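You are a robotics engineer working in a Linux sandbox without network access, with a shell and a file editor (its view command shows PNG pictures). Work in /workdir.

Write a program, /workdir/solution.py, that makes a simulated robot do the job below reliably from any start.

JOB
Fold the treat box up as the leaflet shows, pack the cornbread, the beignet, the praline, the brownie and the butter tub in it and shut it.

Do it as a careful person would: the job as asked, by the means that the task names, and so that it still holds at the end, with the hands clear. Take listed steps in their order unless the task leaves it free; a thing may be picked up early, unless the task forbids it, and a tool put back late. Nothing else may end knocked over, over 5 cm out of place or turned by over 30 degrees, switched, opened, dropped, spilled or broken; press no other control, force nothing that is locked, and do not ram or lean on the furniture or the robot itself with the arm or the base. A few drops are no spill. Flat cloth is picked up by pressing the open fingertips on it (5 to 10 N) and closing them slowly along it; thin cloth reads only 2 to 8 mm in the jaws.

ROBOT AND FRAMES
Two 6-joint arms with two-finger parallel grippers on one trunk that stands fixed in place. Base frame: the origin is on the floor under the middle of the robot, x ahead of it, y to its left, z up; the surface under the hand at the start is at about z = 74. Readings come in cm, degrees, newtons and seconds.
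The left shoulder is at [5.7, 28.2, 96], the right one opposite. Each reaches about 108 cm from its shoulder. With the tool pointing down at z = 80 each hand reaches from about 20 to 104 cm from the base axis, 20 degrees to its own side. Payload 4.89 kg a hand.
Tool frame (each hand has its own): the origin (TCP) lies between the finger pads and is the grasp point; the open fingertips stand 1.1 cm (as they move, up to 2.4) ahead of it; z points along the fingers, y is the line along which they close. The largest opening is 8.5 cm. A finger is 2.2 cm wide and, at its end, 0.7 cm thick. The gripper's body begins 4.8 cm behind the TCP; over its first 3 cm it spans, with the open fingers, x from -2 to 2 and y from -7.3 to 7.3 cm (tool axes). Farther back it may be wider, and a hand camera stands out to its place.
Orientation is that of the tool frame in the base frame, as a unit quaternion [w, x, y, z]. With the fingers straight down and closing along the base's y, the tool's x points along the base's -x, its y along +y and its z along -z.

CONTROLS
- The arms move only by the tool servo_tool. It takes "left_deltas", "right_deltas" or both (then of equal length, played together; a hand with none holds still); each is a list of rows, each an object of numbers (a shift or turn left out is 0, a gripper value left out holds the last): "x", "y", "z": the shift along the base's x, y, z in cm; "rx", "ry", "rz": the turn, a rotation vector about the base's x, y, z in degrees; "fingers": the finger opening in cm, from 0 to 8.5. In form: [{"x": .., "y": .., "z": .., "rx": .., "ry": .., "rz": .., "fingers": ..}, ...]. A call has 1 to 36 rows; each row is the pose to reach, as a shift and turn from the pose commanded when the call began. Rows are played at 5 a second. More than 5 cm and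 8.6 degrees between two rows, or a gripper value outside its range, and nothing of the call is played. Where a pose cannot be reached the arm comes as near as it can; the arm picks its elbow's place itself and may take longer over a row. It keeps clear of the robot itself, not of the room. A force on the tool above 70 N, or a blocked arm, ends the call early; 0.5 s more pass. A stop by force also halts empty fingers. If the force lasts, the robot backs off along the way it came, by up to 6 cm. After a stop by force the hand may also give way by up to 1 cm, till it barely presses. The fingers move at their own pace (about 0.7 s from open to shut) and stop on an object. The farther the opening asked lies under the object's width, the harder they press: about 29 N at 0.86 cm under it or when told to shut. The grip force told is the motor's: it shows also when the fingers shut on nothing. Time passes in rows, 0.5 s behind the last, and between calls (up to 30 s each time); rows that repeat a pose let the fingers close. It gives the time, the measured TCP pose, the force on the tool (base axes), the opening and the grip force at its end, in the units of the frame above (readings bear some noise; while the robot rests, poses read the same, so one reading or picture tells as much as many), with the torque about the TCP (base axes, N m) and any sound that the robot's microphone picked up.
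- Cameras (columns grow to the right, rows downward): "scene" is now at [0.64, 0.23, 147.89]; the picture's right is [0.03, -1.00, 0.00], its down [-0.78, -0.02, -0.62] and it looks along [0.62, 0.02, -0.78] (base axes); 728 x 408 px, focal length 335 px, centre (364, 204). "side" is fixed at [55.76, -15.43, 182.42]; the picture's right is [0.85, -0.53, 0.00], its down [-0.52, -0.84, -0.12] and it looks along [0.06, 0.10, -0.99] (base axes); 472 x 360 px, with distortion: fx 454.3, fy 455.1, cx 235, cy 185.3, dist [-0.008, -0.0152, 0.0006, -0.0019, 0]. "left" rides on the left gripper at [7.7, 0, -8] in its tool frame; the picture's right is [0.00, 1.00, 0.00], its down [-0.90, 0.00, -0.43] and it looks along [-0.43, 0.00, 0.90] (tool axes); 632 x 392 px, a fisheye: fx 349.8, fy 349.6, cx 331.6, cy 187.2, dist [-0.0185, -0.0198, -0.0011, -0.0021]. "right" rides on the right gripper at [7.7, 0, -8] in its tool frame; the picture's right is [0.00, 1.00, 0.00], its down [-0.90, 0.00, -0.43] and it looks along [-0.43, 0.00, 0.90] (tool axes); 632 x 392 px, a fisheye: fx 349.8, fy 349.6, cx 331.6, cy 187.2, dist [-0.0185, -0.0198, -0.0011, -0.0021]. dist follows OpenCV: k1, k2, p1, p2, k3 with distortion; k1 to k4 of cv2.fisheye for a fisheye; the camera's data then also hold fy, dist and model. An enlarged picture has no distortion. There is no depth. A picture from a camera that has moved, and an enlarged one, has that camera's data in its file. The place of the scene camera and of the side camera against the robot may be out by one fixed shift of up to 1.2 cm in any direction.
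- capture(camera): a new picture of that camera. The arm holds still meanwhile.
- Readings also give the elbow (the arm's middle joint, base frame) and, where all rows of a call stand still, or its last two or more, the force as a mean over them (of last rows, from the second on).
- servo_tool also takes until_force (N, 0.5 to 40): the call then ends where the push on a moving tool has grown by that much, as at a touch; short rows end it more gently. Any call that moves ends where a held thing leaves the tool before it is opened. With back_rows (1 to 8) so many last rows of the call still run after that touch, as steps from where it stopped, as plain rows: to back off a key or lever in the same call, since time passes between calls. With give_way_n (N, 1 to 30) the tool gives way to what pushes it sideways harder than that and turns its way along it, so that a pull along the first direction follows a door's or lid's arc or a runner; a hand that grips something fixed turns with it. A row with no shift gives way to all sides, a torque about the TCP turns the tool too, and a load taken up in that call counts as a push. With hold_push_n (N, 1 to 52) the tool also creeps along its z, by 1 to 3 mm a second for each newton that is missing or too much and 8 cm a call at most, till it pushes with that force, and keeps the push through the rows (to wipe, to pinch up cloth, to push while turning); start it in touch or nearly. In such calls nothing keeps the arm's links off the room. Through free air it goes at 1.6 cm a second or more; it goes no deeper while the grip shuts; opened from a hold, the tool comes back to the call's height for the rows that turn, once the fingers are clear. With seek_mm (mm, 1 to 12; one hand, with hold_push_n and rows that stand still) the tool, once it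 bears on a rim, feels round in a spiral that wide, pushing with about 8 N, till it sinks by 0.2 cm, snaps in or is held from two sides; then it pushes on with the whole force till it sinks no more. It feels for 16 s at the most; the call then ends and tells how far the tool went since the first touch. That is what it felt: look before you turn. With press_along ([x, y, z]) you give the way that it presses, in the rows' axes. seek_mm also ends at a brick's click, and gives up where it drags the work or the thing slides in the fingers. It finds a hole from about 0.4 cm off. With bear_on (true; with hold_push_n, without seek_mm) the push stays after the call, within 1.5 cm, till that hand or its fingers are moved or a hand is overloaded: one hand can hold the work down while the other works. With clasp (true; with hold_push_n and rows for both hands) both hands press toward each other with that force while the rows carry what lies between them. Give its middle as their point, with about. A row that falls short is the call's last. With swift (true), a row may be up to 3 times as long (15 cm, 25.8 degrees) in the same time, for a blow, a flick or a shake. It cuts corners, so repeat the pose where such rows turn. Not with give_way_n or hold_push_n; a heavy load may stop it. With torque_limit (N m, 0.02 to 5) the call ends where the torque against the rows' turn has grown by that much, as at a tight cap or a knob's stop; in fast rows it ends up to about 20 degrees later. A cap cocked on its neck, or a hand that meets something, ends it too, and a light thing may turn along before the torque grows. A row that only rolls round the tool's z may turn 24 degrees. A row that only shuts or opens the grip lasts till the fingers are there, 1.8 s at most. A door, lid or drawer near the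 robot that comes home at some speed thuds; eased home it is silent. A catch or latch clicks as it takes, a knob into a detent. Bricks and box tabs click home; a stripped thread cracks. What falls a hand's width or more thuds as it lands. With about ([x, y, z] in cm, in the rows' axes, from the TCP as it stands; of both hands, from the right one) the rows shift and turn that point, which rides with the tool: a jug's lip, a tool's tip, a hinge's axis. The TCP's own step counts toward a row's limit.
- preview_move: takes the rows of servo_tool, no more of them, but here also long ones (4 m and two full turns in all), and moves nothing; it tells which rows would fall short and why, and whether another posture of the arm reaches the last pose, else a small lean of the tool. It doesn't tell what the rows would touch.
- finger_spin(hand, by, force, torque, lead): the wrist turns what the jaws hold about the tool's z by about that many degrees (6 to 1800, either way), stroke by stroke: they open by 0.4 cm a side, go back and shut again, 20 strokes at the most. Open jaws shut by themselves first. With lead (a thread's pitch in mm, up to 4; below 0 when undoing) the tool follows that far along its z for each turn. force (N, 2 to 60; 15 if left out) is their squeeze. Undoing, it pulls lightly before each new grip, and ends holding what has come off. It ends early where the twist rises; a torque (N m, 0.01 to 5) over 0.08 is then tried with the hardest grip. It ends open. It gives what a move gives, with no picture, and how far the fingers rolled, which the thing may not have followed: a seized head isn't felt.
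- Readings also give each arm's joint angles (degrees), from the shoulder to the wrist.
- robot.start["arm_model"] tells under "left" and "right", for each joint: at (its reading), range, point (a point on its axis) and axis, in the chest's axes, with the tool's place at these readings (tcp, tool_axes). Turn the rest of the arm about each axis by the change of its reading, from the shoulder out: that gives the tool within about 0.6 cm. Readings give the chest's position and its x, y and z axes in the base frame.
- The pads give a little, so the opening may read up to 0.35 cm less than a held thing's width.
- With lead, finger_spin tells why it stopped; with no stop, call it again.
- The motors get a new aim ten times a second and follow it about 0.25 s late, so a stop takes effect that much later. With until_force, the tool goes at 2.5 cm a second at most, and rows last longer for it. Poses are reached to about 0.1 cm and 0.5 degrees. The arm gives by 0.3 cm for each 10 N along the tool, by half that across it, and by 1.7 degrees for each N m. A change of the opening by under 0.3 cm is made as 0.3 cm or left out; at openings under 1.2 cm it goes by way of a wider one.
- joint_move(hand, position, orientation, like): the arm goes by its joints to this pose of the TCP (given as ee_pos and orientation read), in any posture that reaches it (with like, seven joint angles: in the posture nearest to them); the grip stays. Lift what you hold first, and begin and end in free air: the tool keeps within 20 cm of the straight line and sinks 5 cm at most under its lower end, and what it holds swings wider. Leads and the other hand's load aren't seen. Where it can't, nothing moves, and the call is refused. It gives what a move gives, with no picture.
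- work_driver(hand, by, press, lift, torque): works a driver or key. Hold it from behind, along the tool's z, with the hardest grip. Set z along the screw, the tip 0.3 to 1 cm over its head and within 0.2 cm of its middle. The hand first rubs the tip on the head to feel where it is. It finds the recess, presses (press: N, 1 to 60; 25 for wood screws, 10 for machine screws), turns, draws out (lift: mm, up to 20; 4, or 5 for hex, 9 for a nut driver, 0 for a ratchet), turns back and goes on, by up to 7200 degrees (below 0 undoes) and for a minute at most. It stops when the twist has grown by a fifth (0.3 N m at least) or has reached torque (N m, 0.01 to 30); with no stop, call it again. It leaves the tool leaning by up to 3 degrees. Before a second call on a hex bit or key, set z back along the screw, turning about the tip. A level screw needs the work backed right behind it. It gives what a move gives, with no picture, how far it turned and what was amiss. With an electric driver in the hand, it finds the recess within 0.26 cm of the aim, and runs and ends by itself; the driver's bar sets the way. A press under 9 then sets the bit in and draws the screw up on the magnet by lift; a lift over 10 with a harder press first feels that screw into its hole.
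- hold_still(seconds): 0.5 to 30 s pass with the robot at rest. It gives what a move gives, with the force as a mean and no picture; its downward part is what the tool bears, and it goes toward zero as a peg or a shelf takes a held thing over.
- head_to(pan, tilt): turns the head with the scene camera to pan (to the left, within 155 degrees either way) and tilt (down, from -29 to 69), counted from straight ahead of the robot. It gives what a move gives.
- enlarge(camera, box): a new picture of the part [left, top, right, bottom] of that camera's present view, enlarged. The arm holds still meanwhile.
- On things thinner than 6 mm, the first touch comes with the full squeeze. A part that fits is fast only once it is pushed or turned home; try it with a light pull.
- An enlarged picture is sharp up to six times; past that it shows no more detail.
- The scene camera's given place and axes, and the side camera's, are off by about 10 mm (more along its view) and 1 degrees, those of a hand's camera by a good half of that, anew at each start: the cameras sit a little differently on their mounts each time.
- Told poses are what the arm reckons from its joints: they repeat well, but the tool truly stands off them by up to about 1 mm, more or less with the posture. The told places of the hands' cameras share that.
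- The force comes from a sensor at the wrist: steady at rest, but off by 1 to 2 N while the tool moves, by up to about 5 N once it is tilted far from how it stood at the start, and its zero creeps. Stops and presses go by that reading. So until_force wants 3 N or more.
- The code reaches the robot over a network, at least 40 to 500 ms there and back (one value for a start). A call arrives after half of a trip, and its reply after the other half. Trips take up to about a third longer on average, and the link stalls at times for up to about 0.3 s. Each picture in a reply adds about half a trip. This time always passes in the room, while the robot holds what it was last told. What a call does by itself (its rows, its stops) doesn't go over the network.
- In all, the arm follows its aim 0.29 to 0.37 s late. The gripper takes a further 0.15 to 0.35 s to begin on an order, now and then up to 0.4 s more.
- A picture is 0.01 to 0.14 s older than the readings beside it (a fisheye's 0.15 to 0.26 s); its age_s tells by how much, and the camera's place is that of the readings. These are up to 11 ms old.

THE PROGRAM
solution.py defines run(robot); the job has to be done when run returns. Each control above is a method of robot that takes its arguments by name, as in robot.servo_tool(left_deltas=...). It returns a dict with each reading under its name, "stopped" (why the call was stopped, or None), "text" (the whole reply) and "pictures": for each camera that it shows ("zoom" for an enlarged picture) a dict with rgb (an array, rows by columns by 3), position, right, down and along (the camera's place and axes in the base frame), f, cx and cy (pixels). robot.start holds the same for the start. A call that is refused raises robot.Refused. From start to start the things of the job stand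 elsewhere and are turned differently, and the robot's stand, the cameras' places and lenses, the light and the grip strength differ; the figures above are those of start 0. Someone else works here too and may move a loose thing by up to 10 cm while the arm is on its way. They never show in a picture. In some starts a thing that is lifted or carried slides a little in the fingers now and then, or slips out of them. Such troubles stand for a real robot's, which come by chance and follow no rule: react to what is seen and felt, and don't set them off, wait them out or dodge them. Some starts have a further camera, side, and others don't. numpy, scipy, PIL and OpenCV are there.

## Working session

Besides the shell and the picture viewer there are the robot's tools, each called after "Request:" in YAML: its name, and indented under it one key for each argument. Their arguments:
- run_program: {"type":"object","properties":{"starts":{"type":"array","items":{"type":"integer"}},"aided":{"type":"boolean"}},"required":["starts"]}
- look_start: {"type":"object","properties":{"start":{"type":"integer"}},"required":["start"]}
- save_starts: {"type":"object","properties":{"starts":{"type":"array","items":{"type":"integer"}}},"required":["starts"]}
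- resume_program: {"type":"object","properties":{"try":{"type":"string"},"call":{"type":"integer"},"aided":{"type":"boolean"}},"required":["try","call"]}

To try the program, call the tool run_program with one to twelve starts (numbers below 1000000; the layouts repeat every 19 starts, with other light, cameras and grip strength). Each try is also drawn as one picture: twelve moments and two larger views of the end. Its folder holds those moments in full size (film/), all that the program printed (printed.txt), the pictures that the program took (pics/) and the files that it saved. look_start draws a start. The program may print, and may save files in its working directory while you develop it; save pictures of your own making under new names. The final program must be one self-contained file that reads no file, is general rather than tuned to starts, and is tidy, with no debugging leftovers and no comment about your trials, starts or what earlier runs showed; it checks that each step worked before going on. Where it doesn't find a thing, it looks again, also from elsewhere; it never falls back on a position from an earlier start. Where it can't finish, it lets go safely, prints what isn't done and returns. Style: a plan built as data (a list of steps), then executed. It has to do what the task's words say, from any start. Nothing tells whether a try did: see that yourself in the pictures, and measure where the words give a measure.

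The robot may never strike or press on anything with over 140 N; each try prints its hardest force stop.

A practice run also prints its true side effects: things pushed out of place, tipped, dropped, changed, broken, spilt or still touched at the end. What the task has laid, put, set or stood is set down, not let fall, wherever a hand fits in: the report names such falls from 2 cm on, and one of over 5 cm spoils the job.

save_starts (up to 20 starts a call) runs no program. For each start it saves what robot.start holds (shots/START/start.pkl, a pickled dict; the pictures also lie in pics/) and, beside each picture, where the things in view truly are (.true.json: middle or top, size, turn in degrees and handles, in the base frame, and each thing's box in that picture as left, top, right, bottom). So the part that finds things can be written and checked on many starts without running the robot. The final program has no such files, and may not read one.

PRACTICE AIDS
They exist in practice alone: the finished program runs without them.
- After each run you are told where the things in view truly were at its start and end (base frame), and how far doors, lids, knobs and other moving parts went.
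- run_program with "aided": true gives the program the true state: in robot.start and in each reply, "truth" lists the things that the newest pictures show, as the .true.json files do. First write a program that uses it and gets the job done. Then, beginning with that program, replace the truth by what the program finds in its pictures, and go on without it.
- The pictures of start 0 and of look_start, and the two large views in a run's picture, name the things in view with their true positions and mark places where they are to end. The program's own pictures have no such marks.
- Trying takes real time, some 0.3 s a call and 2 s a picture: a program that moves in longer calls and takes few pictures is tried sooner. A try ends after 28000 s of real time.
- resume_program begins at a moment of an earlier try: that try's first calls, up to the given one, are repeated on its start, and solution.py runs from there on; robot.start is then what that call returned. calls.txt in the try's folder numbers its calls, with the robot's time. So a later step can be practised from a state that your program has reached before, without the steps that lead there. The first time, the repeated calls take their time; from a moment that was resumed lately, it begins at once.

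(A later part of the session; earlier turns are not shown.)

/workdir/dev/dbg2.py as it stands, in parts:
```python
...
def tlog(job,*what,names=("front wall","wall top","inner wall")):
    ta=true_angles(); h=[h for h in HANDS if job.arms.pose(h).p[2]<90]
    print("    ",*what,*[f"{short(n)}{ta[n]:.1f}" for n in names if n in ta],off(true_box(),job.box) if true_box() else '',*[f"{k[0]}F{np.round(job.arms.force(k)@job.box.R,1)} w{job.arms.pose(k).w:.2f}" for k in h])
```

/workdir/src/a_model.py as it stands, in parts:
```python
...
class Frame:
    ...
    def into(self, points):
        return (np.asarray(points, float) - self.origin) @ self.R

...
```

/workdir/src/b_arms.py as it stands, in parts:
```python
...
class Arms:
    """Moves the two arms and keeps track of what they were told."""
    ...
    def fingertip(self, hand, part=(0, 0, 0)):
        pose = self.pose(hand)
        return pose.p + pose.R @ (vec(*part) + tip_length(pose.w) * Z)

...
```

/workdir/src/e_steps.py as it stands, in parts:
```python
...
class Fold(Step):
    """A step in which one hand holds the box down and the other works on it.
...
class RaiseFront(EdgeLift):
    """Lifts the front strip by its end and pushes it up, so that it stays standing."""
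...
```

```bash
cd /workdir; sed -n 301,561p src/e_steps.py
```

```text
        ways = []
        for flip, lean in product((0, 180), (0, 7, 13)):
            def at(angle, up=0.0, w=0.7, flip=flip, lean=lean):
                ear = vec(-self.sx * sin(angle), self.sy * cos(angle), 0)
                return job.box.tip(vec(8.6 * self.sx, 7.23 * self.sy, 3.2 + up) + 4.7 * ear,
                                   tool(heading(ear) + flip, heading(-self.sx * X), lean), w)
            poses = [at(-10, 6, 5), at(-10, 0, 5), *map(at, range(10, 161, 25)), self.beside(job, at, 11.3, 4.2)]
            ways.append(Way(at, poses, abs(lean) / 40))
        return ways

    def beside(self, job, at, x, z):
        return job.box.tip((self.sx * x, 5.5 * self.sy, z), job.box.R.T @ at(88).R, 0.7)

    def holds(self, job):
        sx, sy = self.sx, self.sy
        return (pressing(job.box, [(0, -3 * sy), (-3 * sx, -2 * sy), (-4 * sx, 0)]) +
                pressing(job.box, [(0, -11 * sy), (-5 * sx, 11 * sy)], 0.2) + pressing(job.box, [(-4 * sx, 16 * sy)], 0.4))

    def work(self, job, hand, at):
        arms = job.arms
        arms.move(hand, [at(-10, 2, 5), at(-10, 0, 5), at(-10)], dwell=4)
        arms.move(hand, [at(a) for a in np.linspace(-2.5, 160, 22)], dwell=2)
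        arms.wait(6)
        arms.move(hand, [at(a) for a in np.linspace(152.5, 90, 9)] + [at(90, 2), at(90, 4.5)], dwell=1)
        arms.move(hand, [self.beside(job, at, 11.3, z) for z in (7.5, 4.2)], dwell=1)
        arms.move(hand, [self.beside(job, at, 9.62, 4.2)], step=0.5, dwell=2)
        arms.move(hand, [self.beside(job, at, 10.6, z) for z in (4.4, 9)])


def pressing_back_ears(job):
    """The fingers lean over the back ears on their way to the base, which keeps the sides upright."""
    return pressing(job.box, [(0, -4), (0, -3), (0, -2)])


class RaiseFront(EdgeLift):
    """Lifts the front strip by its end and pushes it up, so that it stays standing."""

    name, panel, length, resists = "fold up the front wall", "inner wall", 5.22, 0.0
    outcome, accepted = {"front wall": 48, "wall top": 14, "inner wall": 12}, {"front wall": (30, 100)}

    @staticmethod
    def curl_point(wall, curl, along):
        """(y, z) of the point of the inner wall's outer face that lies so far from its crease."""
        top = min(0.78 * curl, 90)
        return folded("inner wall", (0, 13.35 + along, 0), {"front wall": wall, "wall top": top, "inner wall": curl - top})[1:]

    def pushes(self, at):
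        return [at(*self.curl_point(wall, curl, 4.1) - (13.35, 0), (wall - 40) / 40) for wall, curl in ((48, 62), (62, 60), (75, 58))]

    def works(self, job):
        return [Way(at, [at(6, 8), at(6, 0), *self.pushes(at)], handicap) for at, handicap in self.edge_pushes(job, (0,))]

    def holds(self, job):
        return pressing_back_ears(job)

    def work(self, job, hand, at):
        path = [self.curl_point(wall, curl, 5.22) - (18.57, 0.2)
                for wall, curl in ((0, 12), (2, 17), (5, 23), (10, 30), (15, 39), (21, 47), (28, 54), (36, 60))]
        self.lift(job.arms, hand, at, path, job.angles.get("front wall", 0) > 8)
        job.arms.move(hand, self.pushes(at), step=1, dwell=5)
        job.arms.move(hand, [at(2.5, 8.5, 0.8), at(4, 13, 0.8)])


class TuckFront(Fold):
    """Rolls the inner wall over the ears with one finger, pinches it against the front wall and draws it down."""

    name = "roll the inner wall over the ears"
    outcome, accepted = {"front wall": 90, "wall top": 90, "inner wall": 90}, {"front wall": (80, 100)}
    # (y of the inner finger, height, opening)
    PUSH = [(18, 7, 4.6), (13.5, 7.6, 4.6), (10, 8.4, 4.6), (7, 8.6, 4.6)]
    ROLL = [(5.2, 7.8, 4.6), (4.3, 6.6, 4.5), (4, 5.6, 4.3), (4, 4.8, 3.9), (4.1, 3.3, 3.6)]
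    PINCH = [(4.5, 2.2, 3.15), (5.0, 1.6, 2.6), (5.5, 1.6, 2.1), (6.0, 1.7, 1.6), (6.5, 1.85, 1.1), (7.22, 2.0, 0)]

    def __init__(self):
        self.pinched = False

    def works(self, job):
        ways = []
        for camera, aside in product((0, 180), (0, -10, 10)):
            def at(y, z, w, camera=camera, aside=aside):
                return job.box.tip((0, y + w / 2, z), tool(camera, 0, aside), w)
            ways.append(Way(at, [at(18, 14, 4.6)] + [at(*p) for p in self.PUSH[::3] + self.ROLL[2:3] + self.PINCH[-1:]], abs(aside) / 40))
        return ways

    def holds(self, job):
        return pressing_back_ears(job)

    def work(self, job, hand, at):
        arms = job.arms
        arms.move(hand, [at(*p) for p in self.PUSH], step=1.5)
        arms.move(hand, [at(*p) for p in self.ROLL], step=0.4)
        for p in self.PINCH:
            arms.move(hand, [at(*p)], step=0.4, dwell=2)
            if arms.force(hand)[2] > 15:
                break
        arms.move(hand, [arms.told[hand]], dwell=5)
        self.pinched = arms.pose(hand).w < 1.0
        if self.pinched:
            arms.move(hand, [at(7.22, 1.2, 0)], step=0.3, dwell=1)
            arms.move(hand, [at(6.42, 1.2, 1.6)], dwell=4)
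        arms.move(hand, [at(5.9, 2, 2.6)], dwell=4)
        arms.move(hand, [at(5.9, 9, 2.6)], step=2)

    def review(self, job):
        return super().review(job) and self.pinched


class LockFront(Step):
    """Presses on the front wall till the inner wall's two tabs have clicked into their slots."""

    name = "press the tabs home"

    def __init__(self):
        self.pressed = False

    def draw_down(self, job):
        """Draws the inner wall down and outward by friction, which brings the tabs over their slots."""
        hand, way = job.best_hand(gripping_front_wall(job.box))
        job.travel_alone(hand, way.poses)
        for _ in range(2):
            job.arms.move(hand, [way.at(job.box, 2.4, w) for w in (2.6, 0.0)], step=2, dwell=4)
            job.arms.move(hand, [way.at(job.box, 1.5, 0.0)], step=0.3, dwell=1)
            job.arms.move(hand, [way.at(job.box, 1.5, 1.6)], dwell=4)
        job.arms.move(hand, [way.at(job.box, 9.6)], step=2)

    def attempt(self, job):
        if self.pressed:
            self.draw_down(job)
        for x in (0, 4.7, -4.7) if self.pressed else (0,):
            if job.arms.clicks < 2:
                hand, way = job.best_hand(pressing_front_wall(job, (x, 7.2, 5.65), 8))
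                job.travel_alone(hand, way.poses)
                job.hold_down(hand, way.poses[1], 12)
                for force in (16, 20, 25):
                    if job.arms.clicks < 2:
                        job.arms.move(hand, [job.arms.told[hand]], dwell=5, hold_push_n=force, press_along=[0, 0, -1])
                job.let_go()
        self.pressed = True

    def review(self, job):
        job.inspect()
        return job.arms.clicks >= 2


class LiftLid(Fold):
    """Takes the lid by its upright flap and bends it up, so that it stays off the table."""

    name = "lift the lid off the table"
    outcome = {"back wall": 12, "lid": 15}
    # (back wall, lid, flap)
    SHAPES = [(0, 0, 64), (1, 8, 65), (3, 16, 66), (7, 23, 67), (14, 28, 68), (26, 31, 68)]

    def works(self, job):
        ways = []
        for camera in (0, 180):
            def at(wall, lid, flap, w=0.0, along=1.8, camera=camera):
                point = folded("flap", (0, -27.07 - along, CARD / 2), {"back wall": wall, "lid": lid, "flap": flap})
                return job.box.tip(point, tool(camera, 90, wall + lid + flap - 90), w)
            ways.append(Way(at, [at(*self.lies(job), 3.5, 9)] + [at(*shape) for shape in self.SHAPES[::2] + self.SHAPES[-1:]], 0))
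        return ways

    @staticmethod
    def lies(job):
        return job.angles.get("back wall", 0), job.angles.get("lid", 0), 64

    def holds(self, job):
        return pressing_front_wall(job)

    def work(self, job, hand, at):
        arms, first = job.arms, self.lies(job)
        arms.move(hand, [at(*first, 3.5), at(*first)], step=2, dwell=5)
        arms.move(hand, [at(*shape) for shape in self.SHAPES if sum(shape) > sum(first) + 4], step=1.5, dwell=10)
        arms.move(hand, [at(12, 17, 64), at(12, 17, 64, 3.5)], step=2, dwell=4)
        arms.move(hand, [at(12, 17, 64, 3.5, 9)], step=2)

    def review(self, job):
        return super().review(job) and folded("lid", (0, -27.07, 0), job.angles)[2] > 2.8


class RaiseLid(Fold):
    """Pushes the lid on from behind with shut fingers till the back wall stands."""

    name = "fold up the back wall"
    outcome, accepted = {"back wall": 45, "lid": 25}, {"back wall": (28, 100)}
    # (back wall, lid, how far from the lid's end the fingers touch it)
    PATH = [(15, 17, 4.5), (28, 18, 4), (42, 19, 3.5), (58, 20, 3), (74, 21, 3), (90, 27, 3), (90, 38, 3), (90, 48, 3)]

    def works(self, job):
        ways = []
        for camera, lean in product((-90, 0, 180), (30, 20)):
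            def at(wall, lid, inside=3.0, off=0.0, camera=camera, lean=lean):
                corner = folded("lid", (0, -27.07, 0), {"back wall": wall, "lid": lid})
                slope = max(wall + lid, 90 - lean)
                point = corner + inside * vec(0, cos(slope), -sin(slope)) - off * vec(0, sin(slope), cos(slope))
                return job.box.tip(point, tool(camera, -90, lean), 0.0, tool(camera).T @ Y * (1.1, 0.7, 0))
            ways.append(Way(at, [at(8, 12, -8, 4), at(8, 12, 3.6, 1.5)] + [at(*p) for p in self.PATH[1::2]], (30 - lean) / 30))
        return ways

    def holds(self, job):
        return pressing_front_wall(job)

    def work(self, job, hand, at):
        arms = job.arms
        arms.move(hand, [at(8, 12, 3.6, 1.5)], step=2)
        arms.move(hand, [at(*p) for p in self.PATH], step=1.5, dwell=1)
        arms.wait(5)
        arms.move(hand, [at(88, 32), at(65, 28), at(45, 22), at(35, 18, 3, 1), at(35, 18, -6, 2)], step=2)


class ShutLid(Fold):
    """One open hand pushes the lid over and backs the box; the other bends the flap in and presses the lid home."""

    name = "shut the lid"
    outcome = {"back wall": 88, "lid": 91, "flap": 88, "far wing": 92, "near wing": 92}
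    accepted = {"back wall": (80, 100), "flap": (70, 125), "far wing": (70, 125), "near wing": (70, 125)}
    # (back wall, lid) and (lid, flap)
    OVER = [(35, 22, 5), (45, 26), (60, 28), (75, 30), (90, 33), (90, 42), (90, 50)]
    TUCK = [(62, 66), (63, 78), (64, 90), (66, 102), (71, 105), (76, 105)]

    @staticmethod
    def on_flap(job, lid, flap, off=0.0):
        point = folded("flap", (0, -27.07 - 2.9, -off), {"back wall": 90, "lid": lid, "flap": flap})
        return job.box.tip(point, tool(90, 90, 15), 0.0, (-1.1, 0, 0))

    @staticmethod
    def on_lid(job, lid, off=0.0):
        point = folded("lid", (0, -12.87 - 11.5, -off), {"back wall": 90, "lid": lid})
        return job.box.tip(point, tool(90, 90, 15), 0.0, (1.1 if lid > 75 else 0, 0, 0))

    def works(self, job):
        ways = []
        for camera in (0, 180):
            def at(wall, lid, back=0.0, camera=camera):
                point = folded("lid", (0, -12.87 - 7.7, 0), {"back wall": wall, "lid": lid}) - back * Y
                return job.box.tip(point, tool(camera, -90, 38), 8.5, tool(camera).T @ Y * 4.25)
            ways.append(Way(at, [raised(at(35, 22, 7), 12)] + [at(*shape) for shape in self.OVER[::2] + [(90, 58)]], 0))
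        return ways

    def holds(self, job):
        way = pressing_front_wall(job)[0]
        return [way._replace(poses=way.poses + [self.on_flap(job, 58, 60, 2), self.on_lid(job, 74, 2), self.on_lid(job, 90)])]

    def work(self, job, hand, at):
        arms, helper = job.arms, OTHER[hand]
        arms.move(hand, [at(*shape) for shape in self.OVER], step=2, dwell=1)
        job.holder = None
        arms.move(helper, [raised(arms.told[helper], 1.5), self.on_flap(job, 70, 40, 3)], step=1.5, dwell=2)
        arms.take_as_told(helper)
        arms.move(hand, [at(90, 58, -0.3)], step=0.6, dwell=1)
        arms.move(helper, [self.on_flap(job, 58, 60, 2), self.on_flap(job, 58, 62)], step=1.5)
        for shape in self.TUCK:
            arms.move(helper, [self.on_flap(job, *shape)], step=0.4, dwell=1)
        clear = [self.on_flap(job, 76, 105, 1.5), raised(self.on_flap(job, 76, 105, 2), 5), self.on_lid(job, 74, 2)]
        arms.move(helper, clear, step=1.5, dwell=1)
        arms.move(helper, [self.on_lid(job, lid) for lid in (76, 83, 90.5)], step=0.5, dwell=1)
        arms.wait(4)
        arms.move(helper, [self.on_lid(job, 90, off) for off in (2, 12)])
        arms.move(hand, [at(90, 58, 2), raised(at(90, 58, 4), 10)])

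    def review(self, job):
        return super().review(job) and job.angles["back wall"] + job.angles["lid"] > 173
```

```bash
cd /workdir; cat src/c_vision.py
```

```text
# ---------------------------------------------------------------- seeing

COLOUR_AXES = vec((1, 0, -1), (-0.5, 1, -0.5), (1 / 3, 1 / 3, 1 / 3)).T.astype(np.float32)
LOOK_SPREAD = vec(0.15, 0.06, 0.25, 0.07)


def grown(mask, pixels):
    """A mask widened by so many pixels, or narrowed if they are below 0."""
    disc = cv2.getStructuringElement(cv2.MORPH_ELLIPSE, (2 * abs(pixels) + 1,) * 2)
    return (cv2.dilate if pixels > 0 else cv2.erode)(mask.astype(np.uint8), disc) > 0


class Camera:
    """What is learnt about a camera: its shift and turn on its mount, and the colour that it gives the table."""

    def __init__(self, shift_doubt, turn_doubt):
        self.doubt = np.repeat([shift_doubt, turn_doubt], 3)
        self.mount = np.zeros(6)
        self.table_colour = None


class Picture:
    """A picture whose colours are told as warmth, greenness and lightness beyond those of the blue table."""

    def __init__(self, data, camera):
        self.data, self.camera = data, camera
        self.focal, self.centre = vec(data["f"], data.get("fy", data["f"])), vec(data["cx"], data["cy"])
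        colour = np.log(cv2.GaussianBlur(data["rgb"].astype(np.float32), (0, 0), 0.8) + 4) @ COLOUR_AXES
        if camera.table_colour is None:
            blueness = cv2.blur(-colour[..., 0] - 3 * colour[..., 1], (9, 9))
            camera.table_colour = np.median(colour[blueness > np.percentile(blueness, 97) - 0.15], axis=0)
        self.colour = colour - camera.table_colour
        warm, green = self.colour[..., 0], self.colour[..., 1]
        self.warm = warm > 0.5
        self.blue = (warm < 0.3) & (green < 0.08)
        self.teal = (warm < 0.35) & (green > 0.18)
        self.solid = (warm > 0.35) & (self.colour[..., 2] > -0.9)
        self.card = (warm > 0.76) & (warm < 1.25) & (green > 0.02) & (green < 0.22)

    def place(self, mount=None):
        """Where the camera truly was, and its axes."""
        mount = self.camera.mount if mount is None else mount
        axes = np.column_stack([self.data[name] for name in ("right", "down", "along")])
        return self.data["position"] + axes @ mount[:3], axes @ turned(mount[3:])

    def stretch(self, angle):
        """How far from the centre the lens puts a ray, in focal lengths for each radian that it is off the axis."""
        if self.data.get("model") == "fisheye":
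            return np.polyval([*self.data["dist"][::-1], 1], angle ** 2)
        return np.tan(angle) / angle

    def sample(self, values, points):
        """The values of a map over the picture at a grid of points in the room; 0 where these are out of view."""
        eye, axes = self.place()
        local = (points - eye) @ axes
        aside = np.linalg.norm(local[..., :2], axis=-1, keepdims=True) + 1e-9
        angle = np.minimum(np.arctan2(aside, local[..., 2:]), 1.2)
        pixels = self.centre + self.focal * local[..., :2] / aside * angle * self.stretch(angle)
        return cv2.remap(values.astype(np.float32), pixels.astype(np.float32), None, cv2.INTER_LINEAR)

    def rays(self, mask, most):
        """Directions, in the camera's axes, of the pixels of a mask."""
        pixels = np.argwhere(mask)[:, ::-1]
        offsets = (pixels[::len(pixels) // most + 1] - self.centre) / self.focal
        aside = np.linalg.norm(offsets, axis=1, keepdims=True) + 1e-9
        angle = np.arctan(aside)
        for _ in range(12):
            angle = (angle + aside / self.stretch(angle)) / 2
        return np.c_[offsets / aside * np.sin(angle), np.cos(angle)]

    def border(self, region, inside, outside, most=600):
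        """Rays to the border of a region where it has the one colour just inside and the other just outside."""
        solid = grown(grown(inside, -1), 4) & grown(grown(outside, -2), 6)
        return self.rays(region & ~grown(region, -1) & solid, most)

    def on_level(self, rays, height):
        """The points where rays meet a level plane."""
        eye, axes = self.place()
        ways = rays @ axes.T
        return eye + ways * (height - eye[2]) / np.minimum(ways[:, 2:], -0.01)

    def misfit(self, rays, frame, faces, mount=None):
        """How far each ray passes outside the joint outline of convex polygons; below 0 it passes inside."""
        eye, axes = self.place(mount)
        eye, counts = frame.into(eye), [len(face) for face in faces]
        spokes = np.vstack(faces) - eye
        firsts = np.cumsum([0] + counts[:-1])
        following = np.arange(1, len(spokes) + 1)
        following[firsts + counts - 1] = firsts
        normals = np.cross(spokes, spokes[following])
        inward = np.sum(normals * np.repeat(np.add.reduceat(spokes, firsts), counts, axis=0), axis=1)
        normals /= (np.linalg.norm(normals, axis=1) * np.where(inward > 0, -1, 1))[:, None]
        beyond = np.maximum.reduceat(normals @ (rays @ axes.T @ frame.R).T, firsts)
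        return beyond.min(0) * np.linalg.norm(spokes.mean(0))


def grid(frame, reach, cell):
    """A square grid of points round a frame's origin: its columns go along x, its rows along y."""
    steps = np.arange(-round(reach / cell), round(reach / cell) + 1) * cell
    return frame.out(np.stack(np.meshgrid(steps, steps, [0]), -1)[:, :, 0])


def search(views, faces, around, reach, turns, cell=0.5, ring=2.0, allowed=None, neutral=0.0):
    """The frame near another in which the polygons cover most votes for them and are ringed by most against.

    Each view is a picture and a map of votes over it. With several, the polygons have to lie flat on the table.
    """
    eye = around.into(views[0][0].place()[0])

    def shadow(face, turn):
        rays = face @ turned(turn * Z).T - eye
        return (eye - rays * eye[2] / rays[:, 2:])[:, :2]

    half = int((max(np.abs(shadow(face, turn)).max() for face in faces for turn in turns) + ring) / cell) + 1
    points = grid(around, reach + half * cell, cell)
    seen = np.max([picture.sample(votes, points) for picture, votes in views], axis=0) - neutral
    if allowed is not None:
        seen *= allowed(points)
    found = []
    for turn in turns:
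        shape = np.zeros((2 * half + 1,) * 2, np.uint8)
        for face in faces:
            cv2.fillConvexPoly(shape, np.round(shadow(face, turn) / cell + half).astype(np.int32), 1)
        scores = cv2.matchTemplate(seen, np.float32(2.0 * shape - grown(shape, round(ring / cell))), cv2.TM_CCORR)
        _, score, _, (column, row) = cv2.minMaxLoc(scores)
        found.append((score * cell ** 2, turn, row + half, column + half))
    score, turn, row, column = max(found)
    return Frame(points[row, column], around.yaw + turn), score


def settle(misfit, start, spread, scales=(0.6, 0.2, 0.07)):
    """The values, within about their spread of the start, that leave the least misfit; stray points count little."""
    change = np.zeros(len(start))
    for scale in scales:
        change = least_squares(lambda c: np.r_[misfit(start + c * spread), 0.1 * c], change, loss="cauchy",
                               f_scale=scale, ftol=1e-3, max_nfev=15).x
    return start + change * spread


def refine(picture, rays, faces, frame, scales=(0.6, 0.2, 0.07)):
    """The frame near this one in which the outline of the polygons meets the rays best."""
    rays = rays[np.abs(picture.misfit(rays, frame, faces)) < 4 * scales[0]]
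    return moved(frame, settle(lambda change: picture.misfit(rays, moved(frame, change), faces),
                               np.zeros(3), vec(1, 1, 5), scales))


def find_table(picture):
    """Roughly where the table stands, by its blue top and the cutting board on it."""
    table, score = search([(picture, picture.blue | picture.teal & (picture.colour[..., 1] > 0.22))], TABLE_TOP,
                          Frame((35, 15, TABLE_HEIGHT), 0), 45, range(-60, 61, 3), cell=1, ring=5)
    if score < 1000:
        raise Trouble("the table is not in view")
    return table


def fit_table(pictures, table, box):
    """The table's frame by its long edges and by the leaflet on it, as any of the pictures shows them round the blank."""
    def allowed(points):
        off_blank = (np.abs(box.into(points)[..., :2] - (0, -6.5)) > (14.5, 25.5)).any(-1)
        return off_blank & (np.abs(table.into(points)[..., 1] + 41) < 47)

    views = [(picture, 1.0 * (picture.blue | picture.teal)) for picture in pictures]
    return search(views, TABLE_TOP, table, 12, np.arange(-5, 5.1, 0.5), ring=4, allowed=allowed, neutral=0.5)[0]


def find_board(picture, table):
    board, score = search([(picture, picture.teal * 1.0 - picture.blue)], BOARD, moved(table, (12, 0, 0)), 25,
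                          range(-90, 90, 4), cell=0.8)
    if score < 100:
        raise Trouble("the cutting board is not in view")
    return refine(picture, picture.border(picture.colour[..., 1] > 0.16, picture.teal, picture.blue), BOARD, board)


def find_box(picture, table, angles):
    """Roughly where the box lies on the table, with its creases at these angles."""
    faces = card_faces(angles)
    box, score = search([(picture, picture.card * 1.0 - picture.blue)], faces, moved(table, (20, -40, 0)), 30,
                        range(-180, 180, 4), cell=0.8, allowed=lambda points: np.abs(table.into(points)[..., 0] - 21) < 21)
    if score < 150:
        raise Trouble("the box is not in view")
    return refine(picture, picture.border(picture.warm, picture.card, picture.blue), faces, box)


class Outline:
    """The card's border against the table in some pictures, near where the box is thought to be."""

    def __init__(self, pictures, table, box, angles):
        self.views = []
        for picture in pictures:
            rays = picture.border(picture.warm, picture.card, picture.blue)
            on_table = np.abs(table.into(picture.on_level(rays, TABLE_HEIGHT))[:, 0] - 20) < 18.8
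            self.views.append((picture, rays[on_table & (picture.misfit(rays, box, card_faces(angles)) < 7)]))

    def misfit(self, box, angles, mounts=None):
        faces = card_faces(angles)
        return np.concatenate([picture.misfit(rays, box, faces, mounts and mounts[picture.camera])
                               for picture, rays in self.views])

    def match(self, box, angles, within=0.25):
        """The share of the border that such a box explains."""
        misfit = np.abs(self.misfit(box, angles))
        return np.sum(misfit < within) / max(np.sum(misfit < 4), 60)

    def calibrate(self, box):
        """Fits the flat blank and, with it, how each camera sits on its mount."""
        cameras = list({picture.camera: None for picture, _ in self.views})

        def mounts(values):
            return dict(zip(cameras, values[3:].reshape(-1, 6)))

        values = settle(lambda values: self.misfit(moved(box, values), {}, mounts(values)), np.zeros(3 + 6 * len(cameras)),
                        np.concatenate([(1, 1, 2)] + [camera.doubt for camera in cameras]), (1.0, 0.3, 0.07))
        for camera, mount in mounts(values).items():
            camera.mount = mount
        return moved(box, values)

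    def fit(self, box, angles, unsure):
        """The box's place and angles. An unsure crease is tried at all angles; where none shows, it is as thought."""
        def place(scales):
            return moved(box, settle(lambda change: self.misfit(moved(box, change), angles), np.zeros(3), vec(1, 1, 3), scales))

        def cost(name, angle):
            return np.minimum(np.abs(self.misfit(box, {**angles, name: angle})), 0.6).sum() + 0.12 * abs(angle - angles[name])

        angles = {**dict.fromkeys(unsure, 0), **angles}
        box = place((1.0, 0.3))
        for name in unsure:
            angles[name] = min([angles[name], *range(-36 if "ear" in name else 0, 130, 4)], key=lambda angle: cost(name, angle))
        values = settle(lambda values: self.misfit(moved(box, values), dict(zip(angles, values[3:]))),
                        vec(0, 0, 0, *angles.values()), vec(1, 1, 3, *[0.5] * len(angles)), (0.3, 0.08))
        return moved(box, values), dict(zip(angles, values[3:]))


def fit_food(picture, food, around, reach):
    """Where a food lies near a place, and the share of its outline that is seen there."""
    faces = food_faces(food)
    unlike = np.linalg.norm((picture.colour - food.look[:3]) / (0.45, 0.14, 0.9), axis=-1)
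    votes = picture.solid * np.exp(-unlike ** 2 / 2) - 0.6 * (picture.teal | picture.blue)
    place, _ = search([(picture, votes)], faces, around, reach, range(-45, 45, 9), cell=0.2, ring=0.8)
    rays = picture.border(picture.colour[..., 0] > 0.35, picture.solid, picture.teal | picture.blue, 3000)
    place = refine(picture, rays, faces, place, (0.2, 0.07))
    seen = place.into(picture.on_level(rays[np.abs(picture.misfit(rays, place, faces)) < 0.25], place.origin[2] + 1))
    return place, len({heading(point) // 10 for point in seen}) / 36


def find_foods(picture, names, around, allowed):
    """Where on the table these foods lie: lumps of their size are told apart by their looks."""
    cell = 0.3
    points = grid(Frame(around.out(1.8 * Z), around.yaw), 30, cell)
    apart = np.linalg.norm(grid(Frame((0, 0, 0), 0), 3.9, cell), axis=-1)
    seen = picture.sample(picture.solid * 1.0 - (picture.teal | picture.blue), points)
    scores = cv2.filter2D(seen, -1, (1.0 * (apart < 2.2) - (np.abs(apart - 3.3) < 0.4)) * cell ** 2) * allowed(points)
    lumps, looks, doubts = [], [], []
    while scores.max() > 16 and len(lumps) < 10:
        lumps.append(points[np.unravel_index(scores.argmax(), scores.shape)])
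        doubts.append([max(0, 28 - scores.max()) / 5])
        scores[np.linalg.norm(points - lumps[-1], axis=-1) < 3.6] = 0
        colours = picture.sample(picture.colour, grid(Frame(lumps[-1], 0), 1.2, 0.1)).reshape(-1, 3)
        looks.append(np.r_[np.median(colours, axis=0), np.ptp(np.percentile(colours[:, 2], (10, 90))) / 2])
    if not lumps:
        return {}
    unlike = np.hypot(cdist(looks / LOOK_SPREAD, [FOODS[name].look for name in names] / LOOK_SPREAD), doubts)
    return {names[j]: lumps[i] for i, j in zip(*linear_sum_assignment(unlike ** 2)) if unlike[i, j] < 3.5}


def find_in_box(picture, food, box, taken):
    """Where a food lies on the floor of the box, away from the places that others have taken; None if it is not there."""
    def allowed(points):
        on_floor = (np.abs(box.into(points)[..., :2]) < (8.8, 7.3)).all(-1)
        return on_floor & np.all([np.linalg.norm(points - place.origin, axis=-1) > 2.5 for place in taken], axis=0)

    floor, hue = Frame(box.out(CARD * Z), box.yaw), picture.colour[..., :2] / LOOK_SPREAD[:2]
    card = np.median(picture.sample(hue, grid(floor, 6.5, 0.5)), axis=(0, 1))
    votes = np.linalg.norm(hue - card, axis=-1) - np.linalg.norm(hue - food.look[:2] / LOOK_SPREAD[:2], axis=-1)
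    place, score = search([(picture, np.clip(2 * votes, -1, 1))], food_faces(food), floor, 7, range(-45, 45, 5),
                          cell=0.15, ring=0.75, allowed=allowed)
    return place if score > 17 else None
```

```bash
cd /workdir; cat src/f_pack.py src/g_plan.py; cat dev/dbg2.py; cat dev/mk2.sh
```

```text
Grasp = namedtuple("Grasp", "score hand turn lean opening slot_turn")


class Pack(Step):
    """Lifts a food with a light grip and sets it down in its slot in the box."""

    GRIP_HEIGHT, HOVER, CARRY = 0.75, 2.6, 7.0

    def __init__(self, item):
        self.name, self.item, self.food = f"pack the {item}", item, FOODS[item]
        self.grips = 0

    def find(self, job):
        """Looks for the foods that are not yet packed: on the cutting board first, then on either side of it."""
        table, names = job.room.table, [name for name in FOODS if name not in job.packed]

        def allowed(points):
            x, y, _ = np.moveaxis(job.box.into(points), -1, 0)
            return (np.abs(table.into(points)[..., 0] - 11) < 11.5) & ((np.abs(x) > 10) | (np.abs(y + 5) > 14))

        job.foods = {}
        for along, turn in ((0, 0), (-10, 45), (10, -45)):
            point = job.board.origin + table.R @ vec(0, along, 0)
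            picture, = job.look(left=views("left", point, turn, (28, 24)))
            for name, lump in find_foods(picture, names, job.board, allowed).items():
                job.foods[name], _ = fit_food(picture, FOODS[name], self.resting(job, lump), 1)
            if self.item in job.foods:
                return
        raise Trouble(f"the {self.item} is not in view")

    @staticmethod
    def resting(job, point, yaw=0.0):
        """The frame of a food at this point, on the cutting board or else on the table."""
        on_board = (np.abs(job.board.into(point)[:2]) < BOARD[0][:, :2].max(0)).all()
        return Frame((*point[:2], TABLE_HEIGHT + BOARD_HEIGHT * on_board), yaw)

    def at_food(self, job, grasp, up=0.0, w=None):
        w = grasp.opening if w is None else w
        return job.foods[self.item].tip((0, 0, self.GRIP_HEIGHT + up), tool(grasp.turn, grasp.turn, grasp.lean), w)

    def at_slot(self, job, grasp, up=0.0, w=None):
        w = self.food.width if w is None else w
        return job.box.tip((*self.food.slot[:2], CARD + self.GRIP_HEIGHT + up), tool(grasp.slot_turn, grasp.slot_turn, grasp.lean), w)

    def grasps(self, job):
        """The grasps that leave room for the fingers between the foods and for the arm, the best first."""
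        place, food, card = job.foods[self.item], self.food, job.card()
        others = np.vstack([job.box.out(along_outline([(*corner, 0) for corner in PANELS["base"].outline], 0.5))] +
                           [frame.out(along_outline(food_faces(FOODS[name])[3], 0.5))
                            for name, frame in {**job.foods, **job.packed}.items() if name != self.item])
        grasps = []
        for turn, lean in product(range(0, 360, 90 if food.squareness > 2 else 15), (0, 12, -12, 22, -22)):
            across, along, _ = moved(place, (0, 0, turn)).into(others).T
            beside = np.abs(across - 1.2 * sin(lean)) < 1.5 + 1.2 * abs(sin(lean))
            spare = np.min(np.abs(along[beside]), initial=9) - food.width / 2 - 0.85
            for hand, slot_turn in product(HANDS, (food.slot[2] + 90, food.slot[2] - 90)):
                grasp = Grasp(0, hand, turn, lean, food.width + np.clip(spare, 0.7, 1.8), slot_turn)
                poses = [at(job, grasp, up) for up in (0, self.CARRY) for at in (self.at_food, self.at_slot)]
                room, balls = job.room_for(hand, poses)
                if balls is not None:
                    room = min(room, *(gap(arm_balls(hand, pose)[:HAND_BALLS], card) + 1.0 for pose in poses[:2]))
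                    swing = abs(arm_joints(hand, poses[0])[0][5] - arm_joints(hand, poses[1])[0][5])
                    grasps.append(grasp._replace(score=min(room, 1.2, 2 * spare - 0.8) - abs(lean) / 60 - swing / 900))
        return sorted((grasp for grasp in grasps if grasp.score > -1), key=lambda grasp: -grasp.score)

    def come_over(self, job):
        """Takes a hand over the food for the best grasp that has a clear way on to the slot; returns both."""
        for grasp in self.grasps(job)[:6]:
            hand, other = grasp.hand, OTHER[grasp.hand]
            ends = [at(job, grasp, self.CARRY, self.food.width) for at in (self.at_food, self.at_slot)]
            aside = job.clear_pose(other, parked(other), ends)
            try:
                way = job.route({hand: ends[0], other: aside}, {hand: ends[1]})[hand]
            except NoWay:
                continue
            job.travel(**{hand: self.at_food(job, grasp, self.CARRY), other: aside})
            return grasp, way
        raise NoWay(f"no room to take the {self.item}")

    def hover(self, job):
        """Brings a hand just over the food, following it if it has been moved; returns the grasp and the way on."""
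        for _ in range(4):
            if self.item not in job.foods:
                self.find(job)
            (grasp, way), thought = self.come_over(job), job.foods[self.item]
            job.arms.move(grasp.hand, [self.at_food(job, grasp, self.HOVER)], step=2, dwell=3)
            if (np.abs(job.box.into(thought.origin)[:2]) < (8.6, 7.46)).all():
                return grasp, way
            place, seen = fit_food(job.picture(grasp.hand), self.food, thought, 1.5)
            turn = wrap(place.yaw - thought.yaw, 90) if self.food.squareness > 2 else 0
            if seen > 0.5 and np.linalg.norm(place.origin - thought.origin) < 0.6 and abs(turn) < 12:
                job.foods[self.item] = Frame(place.origin, thought.yaw + turn)
                return grasp, way
            job.arms.move(grasp.hand, [self.at_food(job, grasp, self.CARRY)])
            job.foods = {}
        raise Trouble(f"the {self.item} does not lie where it was seen")

    def grip(self, job, grasp):
        """Closes the fingers a little further each time, till they hold without denting; returns their opening."""
        arms, hand, (widest, narrowest, squeeze) = job.arms, grasp.hand, self.food.grip
        self.grips += 1
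        for w in np.linspace(widest, narrowest, 5) - 0.06 * (self.grips - 1):
            arms.move(hand, [self.at_food(job, grasp, 0, w + 0.5)], dwell=3)
            arms.move(hand, [self.at_food(job, grasp, 0, w)], dwell=4)
            force = np.mean([reply[hand + "_finger_force"] for reply in (arms.reply, arms.wait(0.5))])
            if force > squeeze:
                break
        if force < 0.6:
            arms.move(hand, [self.at_food(job, grasp)], dwell=3)
            raise Trouble(f"the fingers do not feel the {self.item}")
        return w

    def attempt(self, job):
        arms, (grasp, way) = job.arms, self.hover(job)
        hand = grasp.hand
        try:
            arms.move(hand, [self.at_food(job, grasp, self.HOVER)], dwell=1)
            if arms.lower(hand, self.at_food(job, grasp), 0.3, 3.5):
                raise Trouble(f"the fingers came down on something by the {self.item}")
            w = self.grip(job, grasp)
            arms.carrying = True
            arms.move(hand, [self.at_food(job, grasp, up, w) for up in (0.5, 1.2)], dwell=4)
            if arms.reply[hand + "_finger_force"] < 0.4:
                raise Trouble(f"the {self.item} slips out of the fingers")
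            arms.move(hand, [self.at_food(job, grasp, self.CARRY, w)], step=2)
            arms.move(hand, [pose._replace(w=w) for pose in way])
            arms.move(hand, [self.at_slot(job, grasp, 3, w)], step=1.5, dwell=1)
            arms.lower(hand, self.at_slot(job, grasp, 0, w), 0.3, 4)
        finally:
            arms.carrying = False
            del job.foods[self.item]
        up = (arms.told[hand].p - self.at_slot(job, grasp, 0, w).p)[2]
        arms.move(hand, [self.at_slot(job, grasp, up, self.food.width + 0.6)], dwell=4)
        arms.move(hand, [self.at_slot(job, grasp, self.CARRY, self.food.width + 0.6)], step=1.5)

    def review(self, job):
        """A food that lies in the box but off its slot is taken up again, where that can be done."""
        picture, = job.look(left=views("left", job.box.out(2 * Y), 0, (30, 26)))
        place = find_in_box(picture, self.food, job.box, job.packed.values())
        if place is None:
            return False
        job.foods[self.item] = place
        askew = abs(wrap(place.yaw - job.box.yaw, 90)) if self.food.squareness > 4 else 0
        astray = np.linalg.norm(job.box.into(place.origin)[:2] - self.food.slot[:2])
        if (astray > 1.2 or askew > 17) and self.grips < ATTEMPTS - 1 and self.grasps(job):
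            return False
        job.packed[self.item] = job.foods.pop(self.item)
        return True


# ---------------------------------------------------------------- the plan

ATTEMPTS = 4


def make_plan():
    tray = [fold_side("far"), fold_side("near"),
            *(FoldEar(side, end) for end in ("back", "front") for side in ("near", "far")),
            RaiseFront(), TuckFront()]
    lid = [fold_wing("far"), fold_wing("near"), fold_flap(), LiftLid(), RaiseLid()]
    shut = ShutLid()
    return [Survey(), Slide("slide the blank to where both hands reach it", tray), *tray, LockFront(),
            Slide("slide the tray up to the cutting board", lid + [shut]), *lid, *map(Pack, FOODS), shut]


def survives(job, action):
    """What an action returns; where it runs into trouble, the hands back off and None is returned."""
    try:
        return action(job)
    except (Trouble, job.robot.Refused) as trouble:
        print(f"  {trouble}")
    try:
        job.back_off()
    except (Trouble, job.robot.Refused) as trouble:
        print(f"  the hands could not back off: {trouble}")
    return None


def carry_out(job, step):
    for _ in range(ATTEMPTS):
        survives(job, step.attempt)
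        if survives(job, step.review):
            return True
    return False


def run(robot):
    job, plan = Job(robot), make_plan()
    for index, step in enumerate(plan):
        print(step.name)
        if not carry_out(job, step):
            survives(job, Job.back_off)
            print("Not done: " + "; ".join(left.name for left in plan[index:]))
            return
    print("The box is folded, packed and shut.")


import pickle, base64, time
np.set_printoptions(precision=2, suppress=True, linewidth=200)
SEEN={}; N=[0]; T=[0]; STATE=None; VERB=[False]
def key(n): return n[10:].replace('left','far').replace('right','near').replace('lid wing','wing').replace('lid flap','flap')
def short(n): return ''.join(w[0] for w in n.split()) if ' ' in n else n
def true_angles(): return {key(n):t['now'] for n,t in SEEN.items() if n.startswith('treat box ') and 'now' in t and t['n']>=N[0]-3}
def true_box():
    b=SEEN.get("treat box"); return b and Frame((*b["centre"][:2],74),b["yaw"]+180)
def off(F,G,per=360): return f"{G.into(F.origin)[:2]}{wrap(F.yaw-G.yaw,per):+.1f}" if G else "?"
def true_food(n):
    t=SEEN.get(n); return t and Frame((*t['centre'][:2],74.8),t['yaw'])
class Counting:
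    def __init__(s,robot):
        s.r=robot; s.start=robot.start; s.Refused=robot.Refused; s.note(robot.start)
    def note(s,r):
        for t in r.get("truth") or []: SEEN[t["name"]]=dict(t,n=N[0])
        T[0]=r.get("t",T[0])
    def __getattr__(s,k):
        if k.startswith('__'): raise AttributeError(k)
        def f(**kw):
            r=getattr(s.r,k)(**kw); N[0]+=1; s.note(r)
            bad=[l[:110] for l in r["text"].split("\n") if any(w in l for w in("leant","its limit","out of reach","heard"))]
            if r.get("stopped") and "as much as was asked" not in r["text"] and "left the tool" not in r["stopped"]: bad.append(r["stopped"][:90])
            if bad: print("   !",N[0],bad)
            return r
        return f
def wrapm(cls,name,after):
    old=getattr(cls,name)
    def new(self,*a,**k):
        r=old(self,*a,**k); after(r,self,*a,**k); return r
    setattr(cls,name,new)
LASTM=[0,0]
def _m(r,self,box,angles,within=0.25): LASTM[:]=[r,int(np.sum(np.abs(self.misfit(box,angles))<4))]
wrapm(Outline,'match',_m)
def _i(r,job,unsure=()):
    ta=true_angles(); o=[f"{short(n)}{job.angles.get(n,0):.0f}/{ta[n]:.0f}" if n in ta else f"{short(n)}{job.angles.get(n,0):.0f}" for n in PANELS if n in unsure or (n in ta and abs(ta[n]-job.angles.get(n,0))>7)]
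    print(f"   saw {off(job.box,true_box())} m{LASTM[0]:.2f}/{LASTM[1]}",*o)
wrapm(Job,'inspect',_i)
wrapm(Job,'confirm_box',lambda r,job:(LASTM[0]<0.75 or LASTM[1]<100) and print(f"   confirm m{LASTM[0]:.2f}/{LASTM[1]} {off(job.box,true_box())}"))
wrapm(Survey,'attempt',lambda r,s,job:print(f"   survey {off(job.box,true_box())} m{LASTM[0]:.2f} box",job.room.table.into(job.box.origin)[:2],round(wrap(job.box.yaw-job.room.table.yaw)),"board",off(job.board,true_food('teal cutting board'),90)))
REH=[0]
_bp=Slide.best_place
def _best(self,job):
    REH[0]=1; r=_bp(self,job); REH[0]=0; print("   goal",job.room.table.into(r.origin)[:2],round(wrap(r.yaw-job.room.table.yaw))); return r
Slide.best_place=_best
def _st(s,self,job):
    def d(P): R=job.box.R.T@P.R; return f"cam{heading(R[:,0]):.0f} lean{np.degrees(np.arccos(np.clip(-R[2,2],-1,1))):.0f}@{heading(-R[:,2]):.0f}"
    if not REH[0] and (VERB[0] or s.room<1): print(f"   stance {s.room:.1f}",*((s.hand,d(s.work.poses[0]),"hold",job.box.into(s.hold.poses[1].p+s.hold.poses[1].R[:,2]*2.4)[:2].round(0),d(s.hold.poses[1])) if s.hand else ()))
wrapm(Fold,'stance',_st)
wrapm(Slide,'review',lambda r,s,job:r or print('   off goal',s.goal and off(job.box,s.goal)))
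wrapm(Pack,'hover',lambda r,s,job:[print(f"   hover {off(job.foods[s.item],true_food(s.item),90)} {g.hand} score{g.score:.1f} turn{g.turn} lean{g.lean} open{g.opening:.1f}") for g in r[:1]])
wrapm(Pack,'grip',lambda w,s,job,g:print(f"   grip {w:.2f} reads {job.arms.pose(g.hand).w:.2f} {job.arms.reply[g.hand+'_finger_force']}N"))
def _pk(r,s,job):
    t=SEEN.get(s.item)
    if t: print("   put",r,job.box.into(t['centre'])-(*s.food.slot[:2],0),*(['tilt',t['tilt']] if t['tilt'] else []))
wrapm(Pack,'review',_pk)
def zoom(job,p=(0,0,2),rad=14,cam="scene"):
    c=job.robot.capture(camera=cam)["pictures"][cam]
    d=job.box.out(p)-c["position"]; z=d@c["along"]
    u=c["cx"]+c["f"]*(d@c["right"])/z; v=c["cy"]+c["f"]*(d@c["down"])/z; k=rad*c["f"]/z; H,W=c["rgb"].shape[:2]
    job.robot.enlarge(camera=cam,box=[int(max(0,u-k*W/H)),int(max(0,v-k)),int(min(W,u+k*W/H)),int(min(H,v+k))])
def pack(x):
    if isinstance(x,Frame): return ('F',x.origin,x.yaw)
    if isinstance(x,Room): return ('R',pack(x.table))
    if isinstance(x,Camera): return ('C',x.__dict__)
    if isinstance(x,Pose): return ('P',*x)
    if isinstance(x,dict): return {k:pack(v) for k,v in x.items()}
    return x
def unpack(x):
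    if isinstance(x,dict): return {k:unpack(v) for k,v in x.items()}
    if isinstance(x,tuple):
        if x[0]=='C': c=Camera(1,1); c.__dict__.update(x[1]); return c
        return {'F':Frame,'P':Pose,'R':lambda t:Room(unpack(t))}[x[0]](*x[1:])
    return x
def edit_plan(plan): return plan
def run(robot):
    job=Job(Counting(robot)); plan=edit_plan(make_plan()); first=0
    if STATE:
        first,N[0],d,told,job.arms.clicks=pickle.loads(base64.b64decode(STATE)); job.__dict__.update(unpack(d)); job.arms.told=unpack(told); job.packed=job.packed or {}
    for i,step in list(enumerate(plan))[first:]:
        pickle.dump((i,N[0],pack({k:v for k,v in job.__dict__.items() if k not in('robot','arms')}),pack(job.arms.told),job.arms.clicks),open(f"state{i}.pkl","wb"))
        print(f"{i} {step.name[:34]} #{N[0]} t{T[0]:.0f}")
        if not carry_out(job,step): print("GAVE UP"); survives(job,Job.back_off); break
    else: print("ALL DONE",f"t{T[0]:.0f}")
    if job.box: zoom(job)
def tlog(job,*what,names=("front wall","wall top","inner wall")):
    ta=true_angles(); h=[h for h in HANDS if job.arms.pose(h).p[2]<90]
    print("    ",*what,*[f"{short(n)}{ta[n]:.1f}" for n in names if n in ta],off(true_box(),job.box) if true_box() else '',*[f"{k[0]}F{np.round(job.arms.force(k)@job.box.R,1)} w{job.arms.pose(k).w:.2f}" for k in h])
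#!/bin/bash
# mk2.sh [extra.py|-] [run_dir state_index]
cd /workdir; cat src/[a-g]_*.py dev/dbg2.py > solution.py
if [ -n "$1" ] && [ "$1" != "-" ]; then cat $1 >> solution.py; fi
if [ -n "$2" ]; then python3 - "$2" "$3" <<'PY'
import sys,base64,glob,pickle
d=glob.glob(f'/workdir/runs/{sys.argv[1]}*')[0]; f=glob.glob(f'{d}/**/state{sys.argv[2]}.pkl',recursive=True)[0]
b=open(f,'rb').read(); print(d,'call',pickle.loads(b)[1])
open('/workdir/solution.py','a').write(f'STATE={base64.b64encode(b)!r}\n')
PY
fi
```

```bash
cd /workdir; ls runs | tail -15; cat runs/067_start48*/printed.txt; echo; cat runs/067_start40*/printed.txt; ls dev
```

```text
059_start26
059_start27
059_start28
061_start27
062_start27
063_start27
064_start23
065_start14
066_start14
067_start38
067_start40
067_start41
067_start48
067_start50
067_start56
0 find the table, the cutting board  #0 t0
   survey [-0.01  0.09]-0.3 m1.00 box [ 18.52 -44.72] -22 board [ 0.26 -0.08]-0.8
1 slide the blank to where both hand #25 t39
   goal [ 18.5  -43.43] 0
   saw [0.06 0.07]+0.1 m1.00/884
   off goal [-0.73 -0.42]-8.9
   saw [0.09 0.01]+0.0 m1.00/918
   off goal [-0.41 -0.07]-4.0
   saw [0.08 0.1 ]+0.5 m1.00/940
2 fold up the far side #67 t132
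   saw [0.02 0.07]-0.0 m1.00/683 fs93/93 ffe-35/-35 fbe-35/-35
3 fold up the near side #92 t177
   saw [0.11 0.06]-0.5 m1.00/858 ns91/92 nfe-32 nbe-32/-33
4 fold in the near back ear #116 t226
   confirm m0.69/632 [0.01 0.06]-0.5
   saw [ 0.04 -0.  ]-0.4 m1.00/740 ns90/91 nbe88/93
5 fold in the far back ear #134 t268
   saw [ 0.02 -0.01]-0.3 m1.00/703 fs91/92 fbe88/92
6 fold in the near front ear #152 t309
   saw [0.09 0.03]-0.4 m1.00/862 ns91/92 nfe88/91
7 fold in the far front ear #170 t354
   saw [0.1 0.1]+0.0 m1.00/766 fs91/92 ffe88/91
8 fold up the front wall #188 t395
   saw [-0.06  3.33]+0.1 m0.61/786 fw48/0 wt14 iw12 fbe-1/92
9 roll the inner wall over the ears #220 t451
   saw [0.04 0.02]+0.0 m0.99/877 fw4/0 wt-0/5 iw4/5 fbe-1/92
   saw [ 0.12 -0.03]+0.1 m1.00/681 fw3/0 wt0 iw4 fbe-14/92
   saw [ 0.03 -0.01]+0.1 m1.00/734 fw3/0 wt-0 iw4 fbe-14/92
   saw [0.05 0.  ]+0.1 m1.00/718 fw3/0 wt-0 iw4 fbe-14/92
GAVE UP

0 find the table, the cutting board  #0 t0
   survey [-0.1  -0.08]+0.4 m1.00 box [ 12.26 -40.78] 4 board [ 0.39 -0.06]-0.4
1 slide the blank to where both hand #25 t42
   goal [ 18.5  -41.27] 0
   saw [-0.04 -0.12]+0.3 m0.98/699
2 fold up the far side #39 t99
   saw [-0.07 -0.12]-0.1 m1.00/643 fs94/93 ffe-35/-35 fbe-35/-35
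3 fold up the near side #63 t146
   saw [-0.06 -0.11]-0.6 m0.99/823 ns92/92 nfe-29/-30 nbe-29/-30
4 fold in the near back ear #88 t201
   stance 0.5 right cam80 lean13@-0 hold [0. 3.] cam60 lean25@60
   saw [-0.04 -0.09]-0.2 m0.99/842 ns87/86 nbe88/77
5 fold in the far back ear #107 t246
   saw [-0.06 -0.08]-0.4 m1.00/695 fs92/92 fbe88/90 nbe88/77
6 fold in the near front ear #125 t290
   stance 0.9 left cam-80 lean7@-0 hold [ 3. -2.] cam180 lean38@0
   saw [-0.1  -0.06]+0.2 m0.99/748 fbe88/73 ns91/92 nfe88/90 nbe88/77
7 fold in the far front ear #143 t338
   saw [-0.03 -0.16]-0.2 m0.98/739 fs64/62 ffe94/94 nbe88/77
   saw [-0.12 -0.19]-0.1 m0.97/639 fs63/62 ffe88/89 nbe88/77
   saw [-0.05 -0.15]-0.1 m0.96/597 fs63/62 ffe82/88 nbe88/77
   saw [-0.06 -0.19]-0.2 m0.94/631 fs63/62 ffe82/87 nbe88/78
GAVE UP
a_core.py
b_skills.py
b_skills_v1.py
cam.py
caps.py
data.py
dbg.py
dbg2.py
e1.py
e10.py
e2.py
e3.py
e4.py
e5.py
e6.py
e7.py
e8.py
e9.py
fake.py
fake2.py
feas.py
geo.py
kin.py
layouts.pkl
lib0.py
map.py
meet.pkl
meet2.pkl
mk.sh
mk2.sh
mo.py
mont.py
ops0.py
p1.py
p2.py
probe.pkl
rect.py
src_v1
st.py
sv.py
t.py
top.py
vt.py
x1.py
x2.py
x3.py
x4.py
x5.py
x6.py
```

```bash
cd /workdir; cat > dev/x7.py <<'EOF'
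VERB[0]=True
def edit_plan(plan): return plan[:9]
JOB=[None]
_att=Fold.attempt
def _a(self,job): JOB[0]=job; return _att(self,job)
Fold.attempt=_a
_mv=Arms.move
LOG=[False]
def _move(self,hand,poses,*a,**k):
    r=_mv(self,hand,poses,*a,**k)
    if LOG[0]:
        j=JOB[0]; tlog(j,N[0],'tip',j.box.into(self.fingertip(hand)))
    return r
Arms.move=_move
_w=RaiseFront.work
def _work(self,job,hand,at):
    LOG[0]=True
    try: _w(self,job,hand,at)
    finally: LOG[0]=False
RaiseFront.work=_work
ATTEMPTS=2
EOF
dev/mk2.sh dev/x7.py 067_start48 8
```

```text
/workdir/runs/067_start48 call 188
```

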